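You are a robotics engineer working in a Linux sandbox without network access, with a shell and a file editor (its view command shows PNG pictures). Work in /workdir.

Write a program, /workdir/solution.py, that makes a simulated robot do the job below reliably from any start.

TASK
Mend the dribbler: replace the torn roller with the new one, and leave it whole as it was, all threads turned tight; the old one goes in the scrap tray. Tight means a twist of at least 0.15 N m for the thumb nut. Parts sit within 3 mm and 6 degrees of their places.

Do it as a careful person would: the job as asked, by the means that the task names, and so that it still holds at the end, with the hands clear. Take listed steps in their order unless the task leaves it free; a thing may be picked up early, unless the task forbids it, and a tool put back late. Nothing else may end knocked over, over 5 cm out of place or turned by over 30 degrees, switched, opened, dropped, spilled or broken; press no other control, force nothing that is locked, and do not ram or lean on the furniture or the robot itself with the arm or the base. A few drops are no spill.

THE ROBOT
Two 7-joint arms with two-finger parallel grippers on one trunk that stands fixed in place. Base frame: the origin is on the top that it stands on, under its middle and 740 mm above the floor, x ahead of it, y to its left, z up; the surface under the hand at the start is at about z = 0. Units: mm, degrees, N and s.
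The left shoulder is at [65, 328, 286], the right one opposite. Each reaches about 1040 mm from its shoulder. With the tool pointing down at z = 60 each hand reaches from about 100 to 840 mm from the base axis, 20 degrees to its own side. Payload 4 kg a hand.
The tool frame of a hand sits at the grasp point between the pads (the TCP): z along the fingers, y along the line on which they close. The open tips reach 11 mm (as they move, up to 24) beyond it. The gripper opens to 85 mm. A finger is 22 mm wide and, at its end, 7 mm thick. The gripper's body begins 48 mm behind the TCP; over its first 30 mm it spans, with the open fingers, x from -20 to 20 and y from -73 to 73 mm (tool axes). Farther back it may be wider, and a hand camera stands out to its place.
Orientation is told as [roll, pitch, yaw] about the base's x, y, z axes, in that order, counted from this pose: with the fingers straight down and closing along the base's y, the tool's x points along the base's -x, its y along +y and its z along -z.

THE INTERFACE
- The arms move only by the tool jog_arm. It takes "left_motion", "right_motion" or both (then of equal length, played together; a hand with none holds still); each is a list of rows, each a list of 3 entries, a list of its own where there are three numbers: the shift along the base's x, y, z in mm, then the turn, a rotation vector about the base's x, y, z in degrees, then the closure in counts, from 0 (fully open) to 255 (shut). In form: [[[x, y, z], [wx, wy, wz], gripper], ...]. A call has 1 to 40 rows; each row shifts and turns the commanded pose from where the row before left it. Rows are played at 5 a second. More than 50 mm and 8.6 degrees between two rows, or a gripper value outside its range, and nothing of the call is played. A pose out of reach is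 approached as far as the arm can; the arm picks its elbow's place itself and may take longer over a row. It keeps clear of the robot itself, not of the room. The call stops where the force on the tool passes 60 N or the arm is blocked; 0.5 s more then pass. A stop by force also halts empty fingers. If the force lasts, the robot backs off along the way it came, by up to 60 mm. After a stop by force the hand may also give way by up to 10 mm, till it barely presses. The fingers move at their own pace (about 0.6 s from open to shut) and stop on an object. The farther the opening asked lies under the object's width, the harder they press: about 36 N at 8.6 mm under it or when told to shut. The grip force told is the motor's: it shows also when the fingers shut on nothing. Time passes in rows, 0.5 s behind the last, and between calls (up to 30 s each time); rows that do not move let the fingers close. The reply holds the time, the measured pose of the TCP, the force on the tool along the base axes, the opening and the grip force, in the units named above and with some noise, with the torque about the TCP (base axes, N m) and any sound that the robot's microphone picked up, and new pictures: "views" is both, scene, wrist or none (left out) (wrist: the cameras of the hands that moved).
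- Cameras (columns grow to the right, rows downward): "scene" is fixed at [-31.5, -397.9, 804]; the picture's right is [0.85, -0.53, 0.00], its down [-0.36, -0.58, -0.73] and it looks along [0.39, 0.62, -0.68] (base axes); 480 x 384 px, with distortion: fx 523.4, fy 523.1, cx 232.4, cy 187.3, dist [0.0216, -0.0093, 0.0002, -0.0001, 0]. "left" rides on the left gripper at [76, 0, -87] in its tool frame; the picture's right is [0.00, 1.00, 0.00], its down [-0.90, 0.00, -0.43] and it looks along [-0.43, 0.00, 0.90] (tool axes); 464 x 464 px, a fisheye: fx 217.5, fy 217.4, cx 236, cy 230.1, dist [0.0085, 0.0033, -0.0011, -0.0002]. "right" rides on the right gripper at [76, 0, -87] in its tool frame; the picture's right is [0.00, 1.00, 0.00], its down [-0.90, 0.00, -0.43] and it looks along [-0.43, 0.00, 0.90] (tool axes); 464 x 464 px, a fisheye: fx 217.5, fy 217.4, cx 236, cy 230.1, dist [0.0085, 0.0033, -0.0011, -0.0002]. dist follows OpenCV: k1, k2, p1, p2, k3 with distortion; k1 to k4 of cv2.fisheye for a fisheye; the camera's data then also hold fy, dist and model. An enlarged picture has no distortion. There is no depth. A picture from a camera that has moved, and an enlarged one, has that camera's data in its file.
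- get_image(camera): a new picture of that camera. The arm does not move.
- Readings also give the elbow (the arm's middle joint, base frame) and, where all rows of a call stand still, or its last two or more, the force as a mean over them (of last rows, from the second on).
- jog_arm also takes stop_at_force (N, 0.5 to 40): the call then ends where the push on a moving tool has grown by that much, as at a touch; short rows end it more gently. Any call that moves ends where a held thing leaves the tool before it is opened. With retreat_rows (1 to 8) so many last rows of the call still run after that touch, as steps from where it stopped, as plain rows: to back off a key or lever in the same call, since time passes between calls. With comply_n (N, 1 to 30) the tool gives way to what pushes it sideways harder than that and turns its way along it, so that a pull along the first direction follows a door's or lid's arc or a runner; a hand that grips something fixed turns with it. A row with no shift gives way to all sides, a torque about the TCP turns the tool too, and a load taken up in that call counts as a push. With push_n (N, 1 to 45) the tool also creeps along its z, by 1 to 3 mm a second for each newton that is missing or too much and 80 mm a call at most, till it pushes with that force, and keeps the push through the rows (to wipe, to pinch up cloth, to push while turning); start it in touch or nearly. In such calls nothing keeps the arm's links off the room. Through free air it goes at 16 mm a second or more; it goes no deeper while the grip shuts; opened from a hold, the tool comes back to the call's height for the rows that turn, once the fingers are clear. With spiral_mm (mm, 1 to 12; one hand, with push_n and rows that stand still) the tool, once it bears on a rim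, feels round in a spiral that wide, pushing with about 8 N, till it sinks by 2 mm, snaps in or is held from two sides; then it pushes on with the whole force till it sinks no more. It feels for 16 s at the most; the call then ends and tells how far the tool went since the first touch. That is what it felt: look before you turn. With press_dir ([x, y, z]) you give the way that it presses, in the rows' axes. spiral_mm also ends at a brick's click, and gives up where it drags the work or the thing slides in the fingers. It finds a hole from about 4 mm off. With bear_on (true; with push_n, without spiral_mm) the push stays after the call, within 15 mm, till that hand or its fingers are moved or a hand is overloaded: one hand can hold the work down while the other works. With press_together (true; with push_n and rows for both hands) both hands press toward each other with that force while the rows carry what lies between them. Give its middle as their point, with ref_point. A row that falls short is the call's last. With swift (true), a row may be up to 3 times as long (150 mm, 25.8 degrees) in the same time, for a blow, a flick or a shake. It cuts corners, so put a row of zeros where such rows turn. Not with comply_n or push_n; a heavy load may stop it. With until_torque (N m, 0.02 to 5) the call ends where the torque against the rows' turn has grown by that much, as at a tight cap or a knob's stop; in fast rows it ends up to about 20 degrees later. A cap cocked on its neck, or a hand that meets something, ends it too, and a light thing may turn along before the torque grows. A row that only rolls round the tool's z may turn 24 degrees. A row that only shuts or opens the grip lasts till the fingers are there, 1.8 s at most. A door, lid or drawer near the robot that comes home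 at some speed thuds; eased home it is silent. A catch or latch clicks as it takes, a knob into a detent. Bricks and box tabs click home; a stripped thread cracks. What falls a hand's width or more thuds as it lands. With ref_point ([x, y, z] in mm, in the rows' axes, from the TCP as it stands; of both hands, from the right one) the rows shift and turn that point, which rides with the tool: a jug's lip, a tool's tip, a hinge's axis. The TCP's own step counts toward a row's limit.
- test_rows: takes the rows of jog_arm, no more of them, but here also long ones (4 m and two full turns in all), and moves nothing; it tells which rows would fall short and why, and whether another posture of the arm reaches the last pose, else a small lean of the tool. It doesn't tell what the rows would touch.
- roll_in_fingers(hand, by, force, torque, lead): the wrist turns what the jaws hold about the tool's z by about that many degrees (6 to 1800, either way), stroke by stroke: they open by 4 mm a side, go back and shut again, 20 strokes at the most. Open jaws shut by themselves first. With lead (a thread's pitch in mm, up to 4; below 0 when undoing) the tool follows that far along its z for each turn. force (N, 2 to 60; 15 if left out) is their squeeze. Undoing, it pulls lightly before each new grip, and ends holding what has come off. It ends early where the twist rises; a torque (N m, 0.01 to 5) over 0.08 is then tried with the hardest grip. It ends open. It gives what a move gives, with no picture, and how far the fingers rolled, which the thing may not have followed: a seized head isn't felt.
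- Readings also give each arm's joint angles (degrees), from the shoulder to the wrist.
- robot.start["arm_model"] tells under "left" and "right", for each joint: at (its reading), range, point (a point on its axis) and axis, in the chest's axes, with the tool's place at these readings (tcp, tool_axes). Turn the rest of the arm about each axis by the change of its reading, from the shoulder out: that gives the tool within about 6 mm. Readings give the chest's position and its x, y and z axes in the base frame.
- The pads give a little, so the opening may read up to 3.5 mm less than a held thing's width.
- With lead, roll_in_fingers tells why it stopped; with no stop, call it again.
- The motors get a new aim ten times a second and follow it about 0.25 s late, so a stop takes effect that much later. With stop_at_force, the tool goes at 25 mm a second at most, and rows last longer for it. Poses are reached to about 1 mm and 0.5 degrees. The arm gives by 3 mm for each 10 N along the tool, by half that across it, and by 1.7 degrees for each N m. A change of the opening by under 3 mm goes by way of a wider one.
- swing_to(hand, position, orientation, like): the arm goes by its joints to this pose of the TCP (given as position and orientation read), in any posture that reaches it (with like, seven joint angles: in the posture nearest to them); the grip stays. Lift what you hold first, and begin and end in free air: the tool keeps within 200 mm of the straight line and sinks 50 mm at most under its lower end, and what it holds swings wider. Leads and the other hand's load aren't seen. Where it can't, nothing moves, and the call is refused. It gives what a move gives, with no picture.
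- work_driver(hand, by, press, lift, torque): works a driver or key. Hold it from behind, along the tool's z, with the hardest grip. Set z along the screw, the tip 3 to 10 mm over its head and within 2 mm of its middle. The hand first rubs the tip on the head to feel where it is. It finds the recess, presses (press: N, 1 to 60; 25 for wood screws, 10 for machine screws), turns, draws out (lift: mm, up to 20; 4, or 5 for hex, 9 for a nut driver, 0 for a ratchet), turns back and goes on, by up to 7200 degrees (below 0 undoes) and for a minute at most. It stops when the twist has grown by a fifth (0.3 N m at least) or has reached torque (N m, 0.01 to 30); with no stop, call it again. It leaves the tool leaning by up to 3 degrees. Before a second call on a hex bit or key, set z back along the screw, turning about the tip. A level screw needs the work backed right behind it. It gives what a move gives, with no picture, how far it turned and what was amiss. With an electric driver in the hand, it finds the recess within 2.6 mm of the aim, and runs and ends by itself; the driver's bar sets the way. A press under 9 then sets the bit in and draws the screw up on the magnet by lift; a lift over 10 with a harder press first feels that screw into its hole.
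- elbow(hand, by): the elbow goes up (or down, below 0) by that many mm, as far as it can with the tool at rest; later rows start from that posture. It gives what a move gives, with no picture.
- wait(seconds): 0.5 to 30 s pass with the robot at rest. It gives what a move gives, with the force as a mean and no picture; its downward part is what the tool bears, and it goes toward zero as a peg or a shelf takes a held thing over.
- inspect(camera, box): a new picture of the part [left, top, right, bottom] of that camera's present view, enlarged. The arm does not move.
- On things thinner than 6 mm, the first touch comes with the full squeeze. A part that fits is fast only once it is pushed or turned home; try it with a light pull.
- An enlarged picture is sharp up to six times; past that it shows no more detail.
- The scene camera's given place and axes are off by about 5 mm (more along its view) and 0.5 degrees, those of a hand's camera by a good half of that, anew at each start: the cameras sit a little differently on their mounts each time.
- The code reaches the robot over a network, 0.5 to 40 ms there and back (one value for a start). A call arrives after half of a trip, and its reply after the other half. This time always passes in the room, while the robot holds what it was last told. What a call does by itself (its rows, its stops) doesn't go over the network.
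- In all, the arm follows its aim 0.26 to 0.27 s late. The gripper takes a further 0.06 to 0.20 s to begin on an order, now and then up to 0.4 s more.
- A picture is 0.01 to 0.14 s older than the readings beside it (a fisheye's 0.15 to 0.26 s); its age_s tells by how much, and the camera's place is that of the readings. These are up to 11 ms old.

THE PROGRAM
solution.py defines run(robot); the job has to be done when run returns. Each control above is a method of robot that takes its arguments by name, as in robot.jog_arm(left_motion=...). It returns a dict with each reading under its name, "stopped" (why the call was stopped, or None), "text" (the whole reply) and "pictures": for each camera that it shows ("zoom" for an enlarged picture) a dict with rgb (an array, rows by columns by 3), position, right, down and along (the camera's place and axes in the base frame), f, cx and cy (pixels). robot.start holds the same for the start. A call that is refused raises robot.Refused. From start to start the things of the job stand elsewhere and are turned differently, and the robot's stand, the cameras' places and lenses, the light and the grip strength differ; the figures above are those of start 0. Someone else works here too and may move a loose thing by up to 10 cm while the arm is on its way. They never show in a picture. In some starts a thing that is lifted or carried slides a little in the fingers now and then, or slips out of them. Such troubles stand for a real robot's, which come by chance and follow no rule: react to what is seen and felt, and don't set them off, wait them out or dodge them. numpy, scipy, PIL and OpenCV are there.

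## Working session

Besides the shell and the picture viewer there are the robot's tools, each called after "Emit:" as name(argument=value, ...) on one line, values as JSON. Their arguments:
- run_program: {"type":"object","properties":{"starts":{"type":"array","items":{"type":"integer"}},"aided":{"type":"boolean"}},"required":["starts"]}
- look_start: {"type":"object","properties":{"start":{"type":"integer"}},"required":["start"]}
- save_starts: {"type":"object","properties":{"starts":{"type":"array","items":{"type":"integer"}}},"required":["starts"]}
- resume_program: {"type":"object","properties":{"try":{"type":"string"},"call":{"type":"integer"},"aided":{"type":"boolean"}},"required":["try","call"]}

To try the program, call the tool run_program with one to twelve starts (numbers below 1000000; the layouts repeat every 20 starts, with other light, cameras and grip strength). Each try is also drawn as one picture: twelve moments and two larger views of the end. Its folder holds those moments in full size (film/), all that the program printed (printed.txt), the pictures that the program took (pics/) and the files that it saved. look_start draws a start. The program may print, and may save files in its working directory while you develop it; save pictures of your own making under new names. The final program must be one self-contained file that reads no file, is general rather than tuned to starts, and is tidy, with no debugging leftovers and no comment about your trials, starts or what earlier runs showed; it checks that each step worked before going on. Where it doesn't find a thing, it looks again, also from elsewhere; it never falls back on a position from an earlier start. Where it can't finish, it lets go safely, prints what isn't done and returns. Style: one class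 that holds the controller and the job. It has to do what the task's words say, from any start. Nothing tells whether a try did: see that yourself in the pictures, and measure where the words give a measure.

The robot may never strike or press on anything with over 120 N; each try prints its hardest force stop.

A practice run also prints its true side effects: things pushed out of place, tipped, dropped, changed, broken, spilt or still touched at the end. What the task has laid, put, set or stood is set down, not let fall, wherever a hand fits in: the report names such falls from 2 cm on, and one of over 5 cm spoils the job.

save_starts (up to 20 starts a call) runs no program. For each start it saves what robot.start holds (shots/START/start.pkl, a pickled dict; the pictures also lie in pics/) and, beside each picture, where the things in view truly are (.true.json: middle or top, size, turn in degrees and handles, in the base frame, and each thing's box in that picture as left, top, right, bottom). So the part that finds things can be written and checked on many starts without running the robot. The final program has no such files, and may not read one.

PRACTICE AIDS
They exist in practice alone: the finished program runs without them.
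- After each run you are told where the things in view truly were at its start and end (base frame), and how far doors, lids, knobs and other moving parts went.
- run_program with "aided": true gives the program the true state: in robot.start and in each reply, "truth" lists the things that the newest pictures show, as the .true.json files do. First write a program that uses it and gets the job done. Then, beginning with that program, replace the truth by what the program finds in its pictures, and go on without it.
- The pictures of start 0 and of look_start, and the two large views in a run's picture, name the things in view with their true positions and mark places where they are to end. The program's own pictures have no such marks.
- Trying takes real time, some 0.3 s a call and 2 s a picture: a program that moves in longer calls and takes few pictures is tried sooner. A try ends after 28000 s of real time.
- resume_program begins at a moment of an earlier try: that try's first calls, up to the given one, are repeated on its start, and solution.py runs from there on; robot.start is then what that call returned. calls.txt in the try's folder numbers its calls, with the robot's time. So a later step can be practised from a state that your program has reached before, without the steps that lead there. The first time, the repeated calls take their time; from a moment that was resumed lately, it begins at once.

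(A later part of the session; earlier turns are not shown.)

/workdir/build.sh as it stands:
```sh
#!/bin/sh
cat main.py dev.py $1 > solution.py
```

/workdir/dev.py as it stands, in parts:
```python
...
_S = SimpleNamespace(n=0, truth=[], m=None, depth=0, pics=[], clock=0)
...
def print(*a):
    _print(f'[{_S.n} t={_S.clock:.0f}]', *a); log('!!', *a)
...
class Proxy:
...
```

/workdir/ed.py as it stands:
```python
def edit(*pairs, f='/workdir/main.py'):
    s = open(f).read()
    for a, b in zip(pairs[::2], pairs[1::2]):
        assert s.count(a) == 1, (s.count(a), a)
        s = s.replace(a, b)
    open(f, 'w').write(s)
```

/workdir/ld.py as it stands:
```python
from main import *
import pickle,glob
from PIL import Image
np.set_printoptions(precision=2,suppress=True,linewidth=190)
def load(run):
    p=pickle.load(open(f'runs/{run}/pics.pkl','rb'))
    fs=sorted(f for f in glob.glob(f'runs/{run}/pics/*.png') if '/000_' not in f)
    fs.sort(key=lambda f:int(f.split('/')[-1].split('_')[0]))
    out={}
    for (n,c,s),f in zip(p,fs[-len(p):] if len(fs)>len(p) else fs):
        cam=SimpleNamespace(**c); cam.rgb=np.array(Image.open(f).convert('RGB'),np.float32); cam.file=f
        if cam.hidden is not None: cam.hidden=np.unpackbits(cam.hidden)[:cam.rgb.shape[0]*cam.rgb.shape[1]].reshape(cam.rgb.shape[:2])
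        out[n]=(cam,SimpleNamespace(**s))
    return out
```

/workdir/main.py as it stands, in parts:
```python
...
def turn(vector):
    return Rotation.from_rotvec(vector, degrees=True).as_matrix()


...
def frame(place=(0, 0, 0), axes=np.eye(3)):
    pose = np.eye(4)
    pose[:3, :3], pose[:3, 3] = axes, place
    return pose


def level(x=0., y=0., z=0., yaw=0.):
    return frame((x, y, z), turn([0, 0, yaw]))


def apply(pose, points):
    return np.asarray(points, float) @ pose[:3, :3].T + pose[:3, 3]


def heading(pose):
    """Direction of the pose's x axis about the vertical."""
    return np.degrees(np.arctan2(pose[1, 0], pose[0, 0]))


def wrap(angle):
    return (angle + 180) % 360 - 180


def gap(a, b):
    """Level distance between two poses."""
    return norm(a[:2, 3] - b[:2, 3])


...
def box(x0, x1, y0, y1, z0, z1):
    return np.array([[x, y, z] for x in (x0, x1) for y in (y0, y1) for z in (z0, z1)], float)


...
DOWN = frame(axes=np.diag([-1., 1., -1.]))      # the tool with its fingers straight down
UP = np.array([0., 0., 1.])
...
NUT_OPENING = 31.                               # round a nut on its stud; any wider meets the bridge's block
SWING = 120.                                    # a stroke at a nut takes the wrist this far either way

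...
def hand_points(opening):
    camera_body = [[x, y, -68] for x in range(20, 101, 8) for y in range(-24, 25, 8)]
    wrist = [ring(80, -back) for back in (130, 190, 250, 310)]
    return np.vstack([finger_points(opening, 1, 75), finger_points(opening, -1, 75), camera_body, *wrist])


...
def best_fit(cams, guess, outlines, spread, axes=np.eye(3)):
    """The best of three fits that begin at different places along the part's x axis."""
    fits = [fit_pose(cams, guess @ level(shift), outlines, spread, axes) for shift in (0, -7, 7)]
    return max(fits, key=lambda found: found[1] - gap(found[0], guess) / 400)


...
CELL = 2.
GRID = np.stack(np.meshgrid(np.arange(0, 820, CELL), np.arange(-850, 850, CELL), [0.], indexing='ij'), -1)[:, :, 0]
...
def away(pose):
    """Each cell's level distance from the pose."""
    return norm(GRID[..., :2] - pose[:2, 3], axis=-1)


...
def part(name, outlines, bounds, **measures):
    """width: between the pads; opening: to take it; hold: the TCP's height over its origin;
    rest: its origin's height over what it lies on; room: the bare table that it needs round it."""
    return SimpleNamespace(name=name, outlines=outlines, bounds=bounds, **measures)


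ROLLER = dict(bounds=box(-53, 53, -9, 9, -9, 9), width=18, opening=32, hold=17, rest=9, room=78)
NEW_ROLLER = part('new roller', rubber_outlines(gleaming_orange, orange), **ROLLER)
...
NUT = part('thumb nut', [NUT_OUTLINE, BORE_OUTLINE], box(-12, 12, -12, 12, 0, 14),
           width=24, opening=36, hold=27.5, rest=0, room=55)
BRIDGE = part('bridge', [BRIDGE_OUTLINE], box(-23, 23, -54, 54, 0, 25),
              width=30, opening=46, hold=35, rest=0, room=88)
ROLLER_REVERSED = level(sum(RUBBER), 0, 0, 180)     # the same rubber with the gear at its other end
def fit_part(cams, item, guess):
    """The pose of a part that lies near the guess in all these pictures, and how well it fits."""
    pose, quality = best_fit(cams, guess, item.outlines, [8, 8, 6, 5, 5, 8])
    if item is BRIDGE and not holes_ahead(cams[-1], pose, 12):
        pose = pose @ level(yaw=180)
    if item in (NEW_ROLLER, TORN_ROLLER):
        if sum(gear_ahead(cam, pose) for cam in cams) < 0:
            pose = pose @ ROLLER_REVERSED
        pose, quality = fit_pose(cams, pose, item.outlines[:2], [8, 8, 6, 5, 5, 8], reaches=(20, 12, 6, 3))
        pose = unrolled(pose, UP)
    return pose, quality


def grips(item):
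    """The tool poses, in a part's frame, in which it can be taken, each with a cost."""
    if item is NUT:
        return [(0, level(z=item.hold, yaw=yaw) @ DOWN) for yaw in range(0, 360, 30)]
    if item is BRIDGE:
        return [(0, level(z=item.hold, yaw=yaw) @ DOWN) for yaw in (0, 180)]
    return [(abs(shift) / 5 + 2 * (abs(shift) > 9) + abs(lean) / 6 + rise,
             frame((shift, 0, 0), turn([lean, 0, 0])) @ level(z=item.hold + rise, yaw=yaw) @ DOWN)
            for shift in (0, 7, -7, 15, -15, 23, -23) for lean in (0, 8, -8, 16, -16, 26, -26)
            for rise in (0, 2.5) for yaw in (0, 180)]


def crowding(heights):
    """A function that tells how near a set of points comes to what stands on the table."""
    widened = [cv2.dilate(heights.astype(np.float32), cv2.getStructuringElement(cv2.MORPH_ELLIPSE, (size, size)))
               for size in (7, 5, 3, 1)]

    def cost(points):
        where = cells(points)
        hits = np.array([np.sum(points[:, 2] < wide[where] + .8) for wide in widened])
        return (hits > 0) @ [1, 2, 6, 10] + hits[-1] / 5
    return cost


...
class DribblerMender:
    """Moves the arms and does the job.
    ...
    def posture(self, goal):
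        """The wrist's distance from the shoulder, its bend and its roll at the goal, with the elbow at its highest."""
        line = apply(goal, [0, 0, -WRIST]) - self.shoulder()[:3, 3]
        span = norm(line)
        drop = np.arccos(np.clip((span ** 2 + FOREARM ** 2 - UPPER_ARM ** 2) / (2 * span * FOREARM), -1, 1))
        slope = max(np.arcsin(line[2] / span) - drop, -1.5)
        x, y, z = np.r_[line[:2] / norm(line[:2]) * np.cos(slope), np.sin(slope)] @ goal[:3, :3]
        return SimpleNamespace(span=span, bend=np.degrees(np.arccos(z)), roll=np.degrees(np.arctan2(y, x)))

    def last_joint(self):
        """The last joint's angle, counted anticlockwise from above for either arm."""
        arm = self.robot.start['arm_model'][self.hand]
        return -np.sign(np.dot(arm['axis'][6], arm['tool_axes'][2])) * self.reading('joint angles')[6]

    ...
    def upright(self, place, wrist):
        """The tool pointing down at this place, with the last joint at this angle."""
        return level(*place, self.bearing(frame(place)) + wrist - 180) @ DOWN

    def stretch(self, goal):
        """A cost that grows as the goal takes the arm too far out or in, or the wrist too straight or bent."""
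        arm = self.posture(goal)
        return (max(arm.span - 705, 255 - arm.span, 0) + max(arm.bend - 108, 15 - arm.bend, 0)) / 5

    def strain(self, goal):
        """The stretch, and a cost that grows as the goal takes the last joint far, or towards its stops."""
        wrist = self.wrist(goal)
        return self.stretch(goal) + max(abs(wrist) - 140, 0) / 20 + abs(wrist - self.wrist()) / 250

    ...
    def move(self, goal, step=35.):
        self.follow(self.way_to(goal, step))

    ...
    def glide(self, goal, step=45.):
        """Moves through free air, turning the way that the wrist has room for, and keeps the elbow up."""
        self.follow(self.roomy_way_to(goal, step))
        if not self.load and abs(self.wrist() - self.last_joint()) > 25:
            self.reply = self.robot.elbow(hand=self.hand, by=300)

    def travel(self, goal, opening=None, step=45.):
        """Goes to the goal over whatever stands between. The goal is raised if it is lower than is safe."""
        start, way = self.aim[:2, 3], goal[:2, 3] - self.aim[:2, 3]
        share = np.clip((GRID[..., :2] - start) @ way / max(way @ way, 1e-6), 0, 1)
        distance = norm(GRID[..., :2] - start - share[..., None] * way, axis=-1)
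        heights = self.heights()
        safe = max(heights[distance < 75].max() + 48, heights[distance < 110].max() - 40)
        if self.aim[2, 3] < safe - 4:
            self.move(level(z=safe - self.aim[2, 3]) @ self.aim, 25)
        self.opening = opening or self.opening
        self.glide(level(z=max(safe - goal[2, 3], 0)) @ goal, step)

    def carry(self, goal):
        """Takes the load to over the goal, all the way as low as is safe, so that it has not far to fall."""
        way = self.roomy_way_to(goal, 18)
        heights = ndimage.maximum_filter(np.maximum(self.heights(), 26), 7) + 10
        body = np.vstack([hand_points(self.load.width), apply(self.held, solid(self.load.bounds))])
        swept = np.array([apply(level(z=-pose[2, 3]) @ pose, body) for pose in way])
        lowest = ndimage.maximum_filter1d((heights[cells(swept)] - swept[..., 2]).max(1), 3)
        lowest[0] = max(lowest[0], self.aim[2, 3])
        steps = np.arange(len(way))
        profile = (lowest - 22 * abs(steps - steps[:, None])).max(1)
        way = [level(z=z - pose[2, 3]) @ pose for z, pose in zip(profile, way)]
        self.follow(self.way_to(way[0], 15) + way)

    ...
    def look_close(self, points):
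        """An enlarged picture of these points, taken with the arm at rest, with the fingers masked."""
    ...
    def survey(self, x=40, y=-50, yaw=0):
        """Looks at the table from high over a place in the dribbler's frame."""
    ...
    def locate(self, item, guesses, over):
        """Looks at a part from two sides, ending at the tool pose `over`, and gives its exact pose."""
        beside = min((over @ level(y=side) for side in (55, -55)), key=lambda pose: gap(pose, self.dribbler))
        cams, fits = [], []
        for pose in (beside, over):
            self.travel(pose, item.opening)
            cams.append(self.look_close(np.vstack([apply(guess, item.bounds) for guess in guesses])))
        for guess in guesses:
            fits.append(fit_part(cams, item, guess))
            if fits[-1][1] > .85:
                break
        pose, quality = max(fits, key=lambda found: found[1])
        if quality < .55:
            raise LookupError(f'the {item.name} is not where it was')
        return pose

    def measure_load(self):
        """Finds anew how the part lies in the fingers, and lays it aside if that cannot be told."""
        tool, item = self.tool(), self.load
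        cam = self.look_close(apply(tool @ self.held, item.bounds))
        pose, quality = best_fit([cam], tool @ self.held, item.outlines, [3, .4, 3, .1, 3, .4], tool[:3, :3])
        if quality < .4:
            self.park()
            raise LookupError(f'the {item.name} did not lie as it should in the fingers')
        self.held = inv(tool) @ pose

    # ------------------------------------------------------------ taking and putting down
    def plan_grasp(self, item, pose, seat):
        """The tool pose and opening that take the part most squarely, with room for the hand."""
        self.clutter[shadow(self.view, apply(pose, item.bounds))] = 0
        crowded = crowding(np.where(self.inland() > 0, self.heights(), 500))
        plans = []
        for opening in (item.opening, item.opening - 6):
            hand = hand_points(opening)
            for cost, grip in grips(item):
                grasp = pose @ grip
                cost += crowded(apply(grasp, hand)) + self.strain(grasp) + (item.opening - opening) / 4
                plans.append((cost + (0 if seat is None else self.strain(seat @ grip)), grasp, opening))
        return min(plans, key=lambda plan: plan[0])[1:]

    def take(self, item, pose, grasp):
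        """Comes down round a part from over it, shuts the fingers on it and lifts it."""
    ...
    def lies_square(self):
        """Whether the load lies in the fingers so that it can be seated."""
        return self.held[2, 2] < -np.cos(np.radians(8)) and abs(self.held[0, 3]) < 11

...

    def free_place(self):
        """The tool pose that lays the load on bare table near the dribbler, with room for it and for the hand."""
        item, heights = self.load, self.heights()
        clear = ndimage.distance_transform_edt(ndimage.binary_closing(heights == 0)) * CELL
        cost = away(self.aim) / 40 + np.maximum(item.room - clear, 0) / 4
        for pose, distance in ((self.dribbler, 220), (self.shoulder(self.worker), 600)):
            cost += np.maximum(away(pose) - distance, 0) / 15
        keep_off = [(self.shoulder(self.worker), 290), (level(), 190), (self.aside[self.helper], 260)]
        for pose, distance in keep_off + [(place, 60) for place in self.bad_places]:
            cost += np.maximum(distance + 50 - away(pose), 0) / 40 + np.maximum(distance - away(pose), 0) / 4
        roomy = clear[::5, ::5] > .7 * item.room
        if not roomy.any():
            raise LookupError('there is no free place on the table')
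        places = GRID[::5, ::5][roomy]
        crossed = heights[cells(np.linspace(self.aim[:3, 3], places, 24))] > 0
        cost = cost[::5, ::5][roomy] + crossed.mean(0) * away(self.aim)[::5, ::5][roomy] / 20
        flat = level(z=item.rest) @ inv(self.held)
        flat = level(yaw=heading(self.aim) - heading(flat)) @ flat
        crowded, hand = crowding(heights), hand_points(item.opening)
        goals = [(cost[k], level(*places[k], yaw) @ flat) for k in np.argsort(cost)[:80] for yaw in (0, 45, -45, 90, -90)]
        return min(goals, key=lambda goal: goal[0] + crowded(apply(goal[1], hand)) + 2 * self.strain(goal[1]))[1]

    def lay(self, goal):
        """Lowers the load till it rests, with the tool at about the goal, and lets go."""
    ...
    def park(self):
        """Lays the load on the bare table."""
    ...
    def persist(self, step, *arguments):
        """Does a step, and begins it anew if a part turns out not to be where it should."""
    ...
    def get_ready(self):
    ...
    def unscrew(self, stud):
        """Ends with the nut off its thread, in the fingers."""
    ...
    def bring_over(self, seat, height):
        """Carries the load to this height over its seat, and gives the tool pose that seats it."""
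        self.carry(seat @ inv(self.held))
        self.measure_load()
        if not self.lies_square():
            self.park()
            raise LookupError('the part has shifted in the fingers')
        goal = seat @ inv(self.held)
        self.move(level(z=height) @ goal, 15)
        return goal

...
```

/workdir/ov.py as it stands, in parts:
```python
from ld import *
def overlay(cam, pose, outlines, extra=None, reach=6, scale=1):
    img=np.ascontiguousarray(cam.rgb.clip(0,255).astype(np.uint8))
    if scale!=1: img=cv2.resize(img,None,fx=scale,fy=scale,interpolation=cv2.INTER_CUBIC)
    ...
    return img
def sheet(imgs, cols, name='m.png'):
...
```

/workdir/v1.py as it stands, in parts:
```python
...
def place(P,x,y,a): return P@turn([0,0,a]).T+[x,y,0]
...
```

```bash
cd /workdir && cat > e4.py <<'E'
from ed import edit
s = open('main.py').read()
def between(a, b):
    i = s.index(a); return s[i:s.index(b, i)]
edit(
"def apply(pose, points):",
'''def pitched(angle):
    return frame(axes=turn([0, angle, 0]))


def apply(pose, points):''',

between("def grips(item):", "def crowding(heights):"),
'''def grasps(item, pose):
    """The tool poses in which a part that lies so can be taken, each with a cost.

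    A nut that has toppled is taken with the hand leaning back, so that leaning forward rights it.
    """
    if item is BRIDGE:
        return [(0, pose @ level(z=item.hold, yaw=yaw) @ DOWN) for yaw in (0, 180)]
    if item is not NUT:
        return [(abs(shift) / 5 + 2 * (abs(shift) > 9) + abs(lean) / 6 + rise,
                 pose @ frame((shift, 0, 0), turn([lean, 0, 0])) @ level(z=item.hold + rise, yaw=yaw) @ DOWN)
                for shift in (0, 7, -7, 15, -15, 23, -23) for lean in (0, 8, -8, 16, -16, 26, -26)
                for rise in (0, 2.5) for yaw in (0, 180)]
    middle, (x, y, z) = apply(pose, [0, 0, 9]), pose[:3, 2]
    yaws = range(0, 360, 30) if abs(z) > .9 else [np.degrees(np.arctan2(-y, -x))]
    leans = [(0, 0)] if z > .9 else [(0, LEANS[0]), (8, LEANS[0] / 2), (16, 0)]
    inset = level(-6, 0, -21.5) if z < -.9 else level(z=9 - item.hold)
    return [(cost, level(*middle, yaw) @ pitched(lean) @ DOWN @ inset) for yaw in yaws for cost, lean in leans]


''',
"SWING = 120. ", "LEANS = (-25., 60.)                             # how far the hand can pitch near the table; camera up is positive\nSWING = 120. ",
"""            for cost, grip in grips(item):
                grasp = pose @ grip
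""", """            for cost, grasp in grasps(item, pose):
""",
"self.strain(seat @ grip))", "self.strain(seat @ inv(pose) @ grasp))",
"""    \"\"\"width: between the pads; opening: to take it; hold: the TCP's height over its origin;
    rest: its origin's height over what it lies on; room: the bare table that it needs round it.\"\"\"
""", """    \"\"\"width: between the pads; opening: to take it; hold: the TCP's height over its origin;
    room: the bare table that it needs round it.\"\"\"
""",
"hold=17, rest=9, ", "hold=17, ", "hold=27.5, rest=0, ", "hold=27.5, ", "hold=35, rest=0, ", "hold=35, ",

between("        x, y, z = np.r_[line[:2]", "    def last_joint(self):"),
'''        outward = np.r_[line[:2] / norm(line[:2]), 0]
        x, y, z = (outward * np.cos(slope) + UP * np.sin(slope)) @ goal[:3, :3]
        bend = np.arctan2((outward * np.sin(slope) - UP * np.cos(slope)) @ goal[:3, 2], z)
        return SimpleNamespace(span=span, bend=np.degrees(bend), roll=np.degrees(np.arctan2(y, x)))

''',
"max(arm.bend - 108, 15 - arm.bend, 0)", "max(arm.bend - 105, 15 - arm.bend, 0)",

between("    def travel(self, goal", "    def carry(self, goal):"),
'''    def safe_height(self, start, end):
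        """How high the tool must be on a straight way between two poses to pass over all that stands there."""
        way = end[:2, 3] - start[:2, 3]
        share = np.clip((GRID[..., :2] - start[:2, 3]) @ way / max(way @ way, 1e-6), 0, 1)
        distance = norm(GRID[..., :2] - start[:2, 3] - share[..., None] * way, axis=-1)
        heights = self.heights()
        return max(heights[distance < 75].max() + 48, heights[distance < 110].max() - 40)

    def travel(self, goal, opening=None, step=45.):
        """Goes to the goal over whatever stands between. The goal is raised if it is lower than is safe."""
        safe = self.safe_height(self.aim, goal)
        if self.aim[2, 3] < safe - 4:
            self.move(level(z=safe - self.aim[2, 3]) @ self.aim, 25)
        self.opening = opening or self.opening
        self.glide(level(z=max(safe - goal[2, 3], 0)) @ goal, step)

''',
"""        beside = min((over @ level(y=side) for side in (55, -55)), key=lambda pose: gap(pose, self.dribbler))
        cams, fits = [], []
        for pose in (beside, over):
            self.travel(pose, item.opening)
""", """        beside = min((over @ level(y=side) for side in (55, -55)),
                     key=lambda pose: max(self.safe_height(pose, pose), 120) + gap(pose, self.dribbler) / 10)
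        cams, fits = [], []
        for pose in (beside, over):
            self.travel(pose, item.opening)
            if self.aim[2, 3] > pose[2, 3] + 20:
                self.travel(pose)
""",
"""        cost = away(self.aim) / 40 + np.maximum(item.room - clear, 0) / 4
""", """        open_air = ndimage.distance_transform_edt(heights < 80) * CELL
        cost = away(self.aim) / 40 + np.maximum(item.room - clear, 0) / 4 + np.maximum(135 - open_air, 0) / 10
""",
between("        flat = level(z=item.rest) @ inv(self.held)", "        return min(goals, key="),
'''        flat, crowded, hand = self.laying_pose(), crowding(heights), hand_points(item.opening)
        goals = [(cost[k], level(*places[k], yaw) @ flat) for k in np.argsort(cost)[:80] for yaw in range(0, 360, 45)]
''',
"    def free_place(self):",
'''    def laying_pose(self):
        """The tool pose that lays the load down at the origin, as nearly upright as the hand can lean."""
        tool = inv(self.held)
        lean = wrap(np.degrees(np.arctan2(tool[2, 0], -tool[2, 2])) - 90) + 90
        tool = frame(axes=turn((np.clip(lean, *LEANS) - lean) * tool[:3, 1])) @ tool
        body = np.vstack([hand_points(self.load.width), apply(self.held, self.load.bounds)])
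        return level(0, 0, -apply(tool, body)[:, 2].min(), heading(self.aim) - heading(tool)) @ tool

    def free_place(self):''',
"""        if quality < .4:
            self.park()
            raise LookupError(f'the {item.name} did not lie as it should in the fingers')
        self.held = inv(tool) @ pose
""", """        if quality > .4:
            self.held = inv(tool) @ pose
        if quality <= .4 or not self.lies_square():
            self.park()
            raise LookupError(f'the {item.name} did not lie as it should in the fingers')
""",
"""        if not self.lies_square():
            self.park()
            raise LookupError('the part has shifted in the fingers')
""", "",
"""    pose, quality = best_fit(cams, guess, item.outlines, [8, 8, 6, 5, 5, 8])
""", """    tilt = .5 if item is NUT else 5
    pose, quality = best_fit(cams, guess, item.outlines, [8, 8, 6, tilt, tilt, 8])
""",
)
E
python3 e4.py && python3 -c "import main" && cat > tw3.py <<'E'

def shots(m, place, tag):
    for wrist in (100, -20):
        over = m.upright(np.r_[place[:2], 107], wrist)
        for side in (55, 0):
            m.travel(over @ level(y=side), 36)
            m.look_close(apply(level(*place[:2]), box(-20, 20, -20, 20, 0, 24)))
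    m.survey(); print(tag, _S.n, [(t['centre'], t['yaw'], t['tilt']) for t in _S.truth if 'nut' in t['name']])
    return min((np.array(t['centre']) for t in _S.truth if 'nut' in t['name']), key=lambda c: norm(c[:2] - place[:2]))
def turn_over(m, pose, shift=0):
    grasp, opening = m.plan_grasp(NUT, pose, None)
    m.travel(grasp @ level(z=-70), opening); m.move(grasp @ level(z=-42)); m.take(NUT, pose, grasp)
    goal = m.free_place(); m.carry(goal); held = m.held; m.lay(goal)
    return goal @ held
def run(robot):
    m = _S.m = DribblerMender(Proxy(robot))
    m.get_ready(); m.persist(m.calibrate)
    m.survey(); m.unscrew(m.studs[0]); goal = m.free_place(); m.carry(goal); m.lay(goal)
    c = shots(m, goal[:3, 3], 'upright')
    fake = level(c[0], c[1], 16) @ pitched(180)
    end = turn_over(m, fake)                       # really upright -> rim
    c = shots(m, apply(end, [0, 0, 7]), 'rim')
    n = end[:3, 2] * [1, 1, 0]; n /= norm(n)       # the fake axis; the real one is opposite
    yaw = np.degrees(np.arctan2(-n[1], -n[0]))
    fake = level(*(c - 2 * n)[:2], 12, yaw) @ pitched(-90) @ level(z=-9)
    end = turn_over(m, fake)
    c = shots(m, apply(end, [0, 0, 7]), 'upside down')
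E
./build.sh tw3.py
```

```text
(no output)
```

Emit:
run_program(starts=[0,5,12], aided=true)

```text
start 0: the program crashed; ended at 189 s after 89 calls; force stops 0; side effects: none; picture: runs/017_start0/film.png
truly, at the start (base frame, mm): new roller middle [471.0, 82.0, 9.0], turned 40.0 degrees; bearing bridge middle [360.0, 100.0, 58.0], turned -90.0 degrees; thumb nut middle [372.0, 146.0, 62.0], turned -90.0 degrees; thumb nut middle [372.0, 54.0, 62.0], turned -90.0 degrees; torn roller middle [349.0, 100.0, 40.0], turned -90.0 degrees; scrap top [445.0, -135.0, 4.0], turned -90.0 degrees; roller rest middle [300.0, -90.0, 6.0], turned -90.0 degrees; scrap tray middle [445.0, -135.0, 15.0], turned -90.0 degrees; leaflet middle [612.0, 301.0, 133.0], turned -91.0 degrees
truly, at the end (base frame, mm): new roller middle [471.0, 82.0, 9.0], turned 40.0 degrees; bearing bridge middle [360.0, 100.0, 58.0], turned -90.0 degrees; thumb nut middle [372.0, 146.0, 62.0], turned -90.0 degrees; thumb nut middle [559.0, -112.0, 7.0], turned 137.0 degrees; torn roller middle [349.0, 100.0, 40.0], turned -90.0 degrees; scrap top [445.0, -135.0, 4.0], turned -90.0 degrees; scrap tray middle [445.0, -135.0, 15.0], turned -90.0 degrees; roller rest middle [300.0, -90.0, 6.0], turned -90.0 degrees; leaflet middle [612.0, 301.0, 133.0], turned -91.0 degrees
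[83 t=170] upright 83 [([372.0, 146.0, 62.0], -90.0, 0), ([460.0, 0.0, 7.0], -83.0, 0)]
Traceback (most recent call last):
  File "solution.py", line 1432, in run
    end = turn_over(m, fake)                       # really upright -> rim
  File "solution.py", line 1424, in turn_over
    goal = m.free_place(); m.carry(goal); held = m.held; m.lay(goal)
                           ~~~~~~~^^^^^^
  File "solution.py", line 1379, in g
    r = f(self, *a, **k)
  File "solution.py", line 719, in carry
    self.follow(self.way_to(way[0], 15) + way)
    ~~~~~~~~~~~^^^^^^^^^^^^^^^^^^^^^^^^^^^^^^^
  File "solution.py", line 663, in follow
    if self.play(self.rows_along(way) + [self.row()]) and 'left the tool' not in self.reply['stopped']:
       ~~~~~~~~~^^^^^^^^^^^^^^^^^^^^^^^^^^^^^^^^^^^^^
  File "solution.py", line 648, in play
    raise LookupError(f'the {lost.name} slipped out of the fingers')
LookupError: the thumb nut slipped out of the fingers

start 5: the program crashed; ended at 134 s after 60 calls; force stops 0; side effects: none; picture: runs/017_start5/film.png
truly, at the start (base frame, mm): new roller middle [380.0, -40.0, 9.0], turned -10.0 degrees; bearing bridge middle [360.0, 100.0, 58.0], turned -90.0 degrees; thumb nut middle [372.0, 146.0, 62.0], turned -90.0 degrees; thumb nut middle [372.0, 54.0, 62.0], turned -90.0 degrees; torn roller middle [349.0, 100.0, 40.0], turned -90.0 degrees; scrap top [445.0, -135.0, 4.0], turned -90.0 degrees; scrap tray middle [445.0, -135.0, 15.0], turned -90.0 degrees; roller rest middle [300.0, -90.0, 6.0], turned -90.0 degrees; leaflet middle [522.0, 305.0, 133.0], turned -95.0 degrees
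truly, at the end (base frame, mm): new roller middle [380.0, -40.0, 9.0], turned -10.0 degrees; bearing bridge middle [360.0, 100.0, 58.0], turned -90.0 degrees; thumb nut middle [372.0, 146.0, 62.0], turned -90.0 degrees; thumb nut middle [264.0, 51.0, 7.0], turned -96.0 degrees; torn roller middle [349.0, 100.0, 40.0], turned -90.0 degrees; scrap top [445.0, -135.0, 4.0], turned -90.0 degrees; roller rest middle [300.0, -90.0, 6.0], turned -90.0 degrees; scrap tray middle [445.0, -135.0, 15.0], turned -90.0 degrees; leaflet middle [522.0, 305.0, 133.0], turned -95.0 degrees
Traceback (most recent call last):
  File "solution.py", line 1429, in run
    m.survey(); m.unscrew(m.studs[0]); goal = m.free_place(); m.carry(goal); m.lay(goal)
                                                              ~~~~~~~^^^^^^
  File "solution.py", line 1379, in g
    r = f(self, *a, **k)
  File "solution.py", line 719, in carry
    self.follow(self.way_to(way[0], 15) + way)
    ~~~~~~~~~~~^^^^^^^^^^^^^^^^^^^^^^^^^^^^^^^
  File "solution.py", line 663, in follow
    if self.play(self.rows_along(way) + [self.row()]) and 'left the tool' not in self.reply['stopped']:
       ~~~~~~~~~^^^^^^^^^^^^^^^^^^^^^^^^^^^^^^^^^^^^^
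  File "solution.py", line 648, in play
    raise LookupError(f'the {lost.name} slipped out of the fingers')
LookupError: the thumb nut slipped out of the fingers

start 12: the program ran to its end; ended at 259 s after 139 calls; force stops 0; side effects: none; picture: runs/017_start12/film.png
truly, at the start (base frame, mm): new roller middle [493.0, -121.0, 9.0], turned 166.0 degrees; bearing bridge middle [361.0, -134.0, 58.0], turned -45.0 degrees; thumb nut middle [337.0, -93.0, 62.0], turned -45.0 degrees; thumb nut middle [402.0, -158.0, 62.0], turned -45.0 degrees; torn roller middle [353.0, -142.0, 40.0], turned -45.0 degrees; scrap top [587.0, -240.0, 4.0], turned -45.0 degrees; leaflet middle [468.0, 117.0, 133.0], turned -44.0 degrees; roller rest middle [453.0, -311.0, 6.0], turned -45.0 degrees; scrap tray middle [587.0, -240.0, 15.0], turned -45.0 degrees
truly, at the end (base frame, mm): new roller middle [493.0, -121.0, 9.0], turned 166.0 degrees; bearing bridge middle [361.0, -134.0, 58.0], turned -45.0 degrees; thumb nut middle [337.0, -93.0, 62.0], turned -45.0 degrees; thumb nut middle [348.0, -357.0, 12.0], turned 13.0 degrees; torn roller middle [353.0, -142.0, 40.0], turned -45.0 degrees; scrap top [587.0, -240.0, 4.0], turned -45.0 degrees; leaflet middle [468.0, 117.0, 133.0], turned -44.0 degrees; roller rest middle [453.0, -311.0, 6.0], turned -45.0 degrees; scrap tray middle [587.0, -240.0, 15.0], turned -45.0 degrees
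[86 t=170] upright 86 [([337.0, -93.0, 62.0], -45.0, 0), ([460.0, -211.0, 7.0], -167.0, 0)]
[113 t=215] rim 113 [([337.0, -93.0, 62.0], -45.0, 0), ([360.0, -279.0, 7.0], 97.0, 180)]
solution.py:1422: UserWarning: Gimbal lock detected. Setting third angle to zero since it is not possible to uniquely determine all angles.
  grasp, opening = m.plan_grasp(NUT, pose, None)
solution.py:1423: UserWarning: Gimbal lock detected. Setting third angle to zero since it is not possible to uniquely determine all angles.
  m.travel(grasp @ level(z=-70), opening); m.move(grasp @ level(z=-42)); m.take(NUT, pose, grasp)
[139 t=259] upside down 139 [([337.0, -93.0, 62.0], -45.0, 0), ([348.0, -357.0, 12.0], 13.0, 90)]
```

```bash
cd /workdir && tail -22 runs/017_start0/log.txt | head -16| cut -c1-220; echo; grep -B8 -A3 "left the tool" runs/017_start5/log.txt | cut -c1-220; echo; awk '/#86 /,/#99 /' runs/017_start12/log.txt | cut -c1-220;  awk '/#113 /,/#126 /' runs/017_start12/log.txt | cut -c1-220
cat > t18.py <<'E'
from ov import *
D=load('017_start12')
ims=[cv2.resize(c.rgb.astype(np.uint8),(400,400)) for n,(c,s) in D.items() if n>65 and c.dist is None]
print([n for n,(c,s) in D.items() if n>65 and c.dist is None])
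sheet(ims,4)
E
python3 t18.py
```

```text
 #76 162 2r  [479.7, -49.8, 107.4] [-0.2, -0.1, -160.0] F [-0.01, -0.04, 0.13] M [0.02, -0.03, -0.02] w 36.5 j7 -5.0 ez 612 
 #77 inspect {'camera': 'right', 'box': [135, 172, 225, 262]}
 #78 163 3r  [459.6, 0.8, 108.6] [-0.1, -0.2, -160.0] F [0.8, 0.2, -0.5] M [0.02, 0.01, 0.04] w 36.5 j7 -11.2 ez 610 
 #79 164 2r  [459.7, 0.6, 108.7] [-0.2, -0.1, -160.0] F [-0.15, -0.03, 0.3] M [0.01, 0.02, -0.01] w 36.5 j7 -11.1 ez 610 
 #80 inspect {'camera': 'right', 'box': [194, 169, 284, 259]}
 > survey
  #81 165 2r  [459.6, 0.7, 119.4] [-0.2, -0.1, -160.0] F [-0.2, -0.7, -0.7] M [-0.04, 0.01, -0.03] w 36.5 j7 -11.4 ez 615 
  #82 170 21r  [400.3, 51.5, 329.4] [-0.2, 0.0, 0.1] F [0.4, 0.0, 0.0] M [0.0, 0.01, 0.0] w 85.4 j7 122.6 ez 652 
  #83 get_image {'camera': 'right'}
 !! upright 83 [([372.0, 146.0, 62.0], -90.0, 0), ([460.0, 0.0, 7.0], -83.0, 0)]
 > plan_grasp thumb nut [460.   0.  16.] [0. 0. 0.] None
  = [461.82  -3.16  29.02] [  0. -25. 120.] 36
 #84 178 32r  [478.2, -27.6, 119.3] [0.1, -25.0, 119.8] F [-0.3, 0.2, 0.5] M [0.0, -0.01, 0.01] w 35.5 j7 -53.7 ez 596 
 #85 179 3r  [473.0, -17.5, 66.3] [0.2, -24.9, 119.9] F [-0.3, -1.2, -0.4] M [-0.03, -0.02, 0.01] w 35.5 j7 -50.3 ez 571 
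 > take thumb nut [460.   0.  16.] [0. 0. 0.] [461.82  -3.16  29.02] [  0. -25. 120.]
  #86 181 9r {'stop_at_force': 4} [462.7, -1.5, 28.1] [0.2, -25.0, 119.9] F [-0.7, -1.2, -0.5] M [-0.02, -0.01, -0.02] w 35.5 j7 -48.4 ez 552 

  #55 123 16r  [373.4, 54.4, 85.9] [0.1, 0.0, 111.2] F [0.6, -0.9, -0.3] M [0.03, 0.04, -0.03] w 31.2 j7 -77.5 ez 534 
  #56 124 1r  [372.2, 54.1, 86.2] [0.3, 0.0, 111.2] F [-1.51, -1.04, 0.6] M [0.03, 0.08, 0.0] w 23.0 j7 -77.5 ez 534 
  #57 128 13r  [372.4, 53.7, 87.7] [-0.2, -0.1, -8.6] F [-1.0, 0.8, 0.3] M [0.01, 0.02, -0.01] w 23.0 j7 77.0 ez 520 
  #58 129 4r  [372.2, 53.8, 92.3] [-0.2, -0.1, -8.7] F [0.05, 0.03, -0.36] M [0.0, 0.01, 0.01] w 23.0 j7 77.2 ez 519 
  #59 130 1r  [372.2, 54.3, 86.9] [-0.3, -0.1, -8.7] F [-0.3, 0.4, -0.8] M [-0.02, 0.04, 0.01] w 23.0 j7 77.0 ez 516 
 > free_place
  = [250.   50.   27.5] [ 0.    0.   -8.72]
 > carry [250.   50.   27.5] [ 0.    0.   -8.72]
  #60 134 12r  [248.8, 48.6, 64.0] [0.1, 0.1, -8.7] F [1.1, 0.9, 0.1] M [0.0, 0.0, 0.0] w 0.0 j7 56.6 ez 541 stopped in row 12 (right hand): the held thing left the tool; the commanded pose is now the measured one

  #86 get_image {'camera': 'right'}
 !! upright 86 [([337.0, -93.0, 62.0], -45.0, 0), ([460.0, -211.0, 7.0], -167.0, 0)]
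 > plan_grasp thumb nut [ 460. -211.   16.] [0. 0. 0.] None
  = [ 463.16 -212.82   29.02] [  0. -25. 150.] 36
 #87 174 15r  [488.4, -228.6, 117.9] [0.1, -25.2, 150.1] F [0.3, -0.4, -1.1] M [-0.02, 0.04, 0.03] w 36.6 j7 -24.8 ez 588 
 #88 175 3r  [477.8, -222.5, 66.0] [0.1, -25.2, 150.0] F [0.7, -0.4, 0.0] M [0.01, 0.01, 0.01] w 36.6 j7 -23.4 ez 568 
 > take thumb nut [ 460. -211.   16.] [0. 0. 0.] [ 463.16 -212.82   29.02] [  0. -25. 150.]
  #89 177 9r {'stop_at_force': 4} [462.6, -212.9, 28.7] [0.1, -25.2, 150.0] F [0.1, 0.1, -0.4] M [0.01, 0.02, -0.02] w 36.6 j7 -22.5 ez 555 
  #90 178 1r  [462.6, -212.8, 28.9] [0.1, -25.2, 150.0] F [0.09, 0.27, 0.5] M [0.01, -0.02, 0.0] w 23.2 j7 -22.5 ez 555 
  #91 180 5r {'stop_at_force': 15} [462.6, -213.0, 53.8] [0.1, -25.2, 150.0] F [0.6, -0.3, 0.6] M [0.0, 0.01, 0.0] w 23.2 j7 -23.4 ez 566 
 > free_place
  = [ 360.92 -286.26   21.72] [ -0.18  60.   -30.  ]
 > carry [ 360.92 -286.26   21.72] [ -0.18  60.   -30.  ]
  #92 188 28r  [360.4, -286.0, 58.5] [-0.4, 60.1, -30.1] F [0.6, -1.1, -0.9] M [0.02, 0.04, -0.02] w 23.2 j7 121.4 ez 338 
 > lay [ 360.92 -286.26   21.72] [ -0.18  60.   -30.  ]
  #93 189 2r  [360.3, -285.3, 39.0] [-0.5, 60.0, -30.3] F [0.2, 0.8, -1.5] M [0.02, -0.01, 0.01] w 23.2 j7 122.2 ez 327 
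  #94 191 12r {'stop_at_force': 3.0} [359.8, -285.6, 21.4] [-0.5, 60.0, -30.2] F [0.2, -0.3, -0.4] M [0.03, -0.02, 0.03] w 23.2 j7 123.1 ez 316 stopped in row 10 (right hand): the force on the tool changed by as much as 
  #95 192 1r  [359.8, -285.6, 21.3] [-0.5, 60.0, -30.2] F [-0.16, 0.04, -0.06] M [-0.03, 0.0, 0.0] w 36.4 j7 123.1 ez 316 
  #96 194 5r  [394.9, -304.8, 44.1] [-0.4, 60.0, -30.2] F [-0.1, -0.4, 0.8] M [0.0, -0.01, -0.02] w 36.4 j7 125.5 ez 325 
 #97 195 4r  [394.4, -304.9, 104.3] [-0.4, 60.0, -30.2] F [0.1, 0.4, 0.3] M [0.0, -0.01, -0.02] w 36.4 j7 123.0 ez 366 
 #98 198 10r  [394.4, -256.5, 107.0] [0.0, -0.1, -68.6] F [-0.2, 0.3, 0.3] M [0.01, 0.0, 0.02] w 36.4 j7 60.5 ez 644 
 #99 199 0r {'hand': 'right', 'by': 300} [394.4, -256.3, 106.5] [0.0, 0.0, -68.6] F [-0.1, -0.6, -0.7] M [-0.04, 0.0, 0.0] w 36.4 j7 82.5 ez 670 
  #113 get_image {'camera': 'right'}
 !! rim 113 [([337.0, -93.0, 62.0], -45.0, 0), ([360.0, -279.0, 7.0], 97.0, 180)]
 > plan_grasp thumb nut [ 369.55 -284.46   12.  ] [-29.74 -90.     0.  ] None
  = [ 358.26 -278.01   30.06] [  0.   -12.5  -29.74] 36
 #114 223 37r  [344.8, -270.9, 118.0] [0.2, -12.5, -29.7] F [0.7, -0.4, -0.5] M [-0.01, -0.02, 0.03] w 35.5 j7 96.9 ez 694 
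 #115 224 3r  [350.2, -274.2, 69.5] [0.1, -12.4, -29.8] F [0.6, 0.3, 0.2] M [0.01, 0.0, 0.01] w 35.5 j7 79.8 ez 679 
 > take thumb nut [ 369.55 -284.46   12.  ] [-29.74 -90.     0.  ] [ 358.26 -278.01   30.06] [  0.   -12.5  -29.74]
  #116 227 9r {'stop_at_force': 4} [359.9, -278.6, 29.8] [0.2, -12.4, -29.8] F [-0.6, -0.2, 0.2] M [0.01, 0.03, 0.0] w 35.5 j7 72.9 ez 640 
  #117 228 1r  [359.7, -278.6, 29.8] [0.1, -12.4, -29.8] F [-0.16, 0.05, 0.01] M [0.0, 0.02, 0.0] w 23.9 j7 72.9 ez 640 
  #118 229 5r {'stop_at_force': 15} [358.8, -279.4, 54.2] [0.1, -12.5, -29.9] F [-0.1, -0.6, 0.3] M [0.01, -0.02, 0.02] w 23.9 j7 75.0 ez 664 
 > free_place
  = [ 353.57 -373.02   21.19] [ -0.07  60.   -74.74]
 > carry [ 353.57 -373.02   21.19] [ -0.07  60.   -74.74]
  #119 235 15r  [354.8, -374.1, 57.8] [0.2, 60.1, -74.3] F [0.3, -0.1, -1.5] M [0.01, 0.03, 0.02] w 23.9 j7 138.8 ez 453 
 > lay [ 353.57 -373.02   21.19] [ -0.07  60.   -74.74]
  #120 236 2r  [353.9, -373.5, 38.6] [0.2, 60.1, -74.4] F [0.7, -0.7, -1.0] M [-0.02, 0.0, -0.02] w 23.9 j7 139.5 ez 441 
  #121 238 12r {'stop_at_force': 3.0} [354.8, -373.3, 21.5] [0.2, 60.1, -74.4] F [-0.4, -0.5, 0.8] M [0.01, 0.01, -0.01] w 23.9 j7 139.9 ez 428 stopped in row 9 (right hand): the force on the tool changed by as much as w
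  #122 239 1r  [354.8, -373.3, 21.5] [0.2, 60.1, -74.4] F [0.17, 0.12, -0.24] M [-0.02, -0.03, 0.05] w 36.5 j7 139.9 ez 425 
  #123 241 5r  [364.5, -411.5, 44.2] [0.2, 60.1, -74.4] F [-0.1, 0.1, -0.1] M [-0.01, -0.02, 0.0] w 36.5 j7 139.8 ez 437 
 #124 242 3r  [364.4, -410.7, 80.1] [0.2, 60.0, -74.4] F [0.4, -0.5, -0.1] M [0.01, -0.01, -0.02] w 36.5 j7 138.3 ez 464 
 #125 244 9r  [404.0, -353.3, 106.7] [0.3, 0.1, -84.9] F [-0.2, 0.0, 0.1] M [0.03, -0.03, 0.01] w 36.5 j7 86.8 ez 672 
 #126 245 2r  [403.9, -353.6, 106.4] [0.3, 0.1, -84.9] F [-0.02, 0.17, 0.04] M [0.01, -0.01, 0.01] w 36.5 j7 86.8 ez 672 
[74, 77, 80, 83, 101, 104, 107, 110, 127, 130, 133, 136]
```

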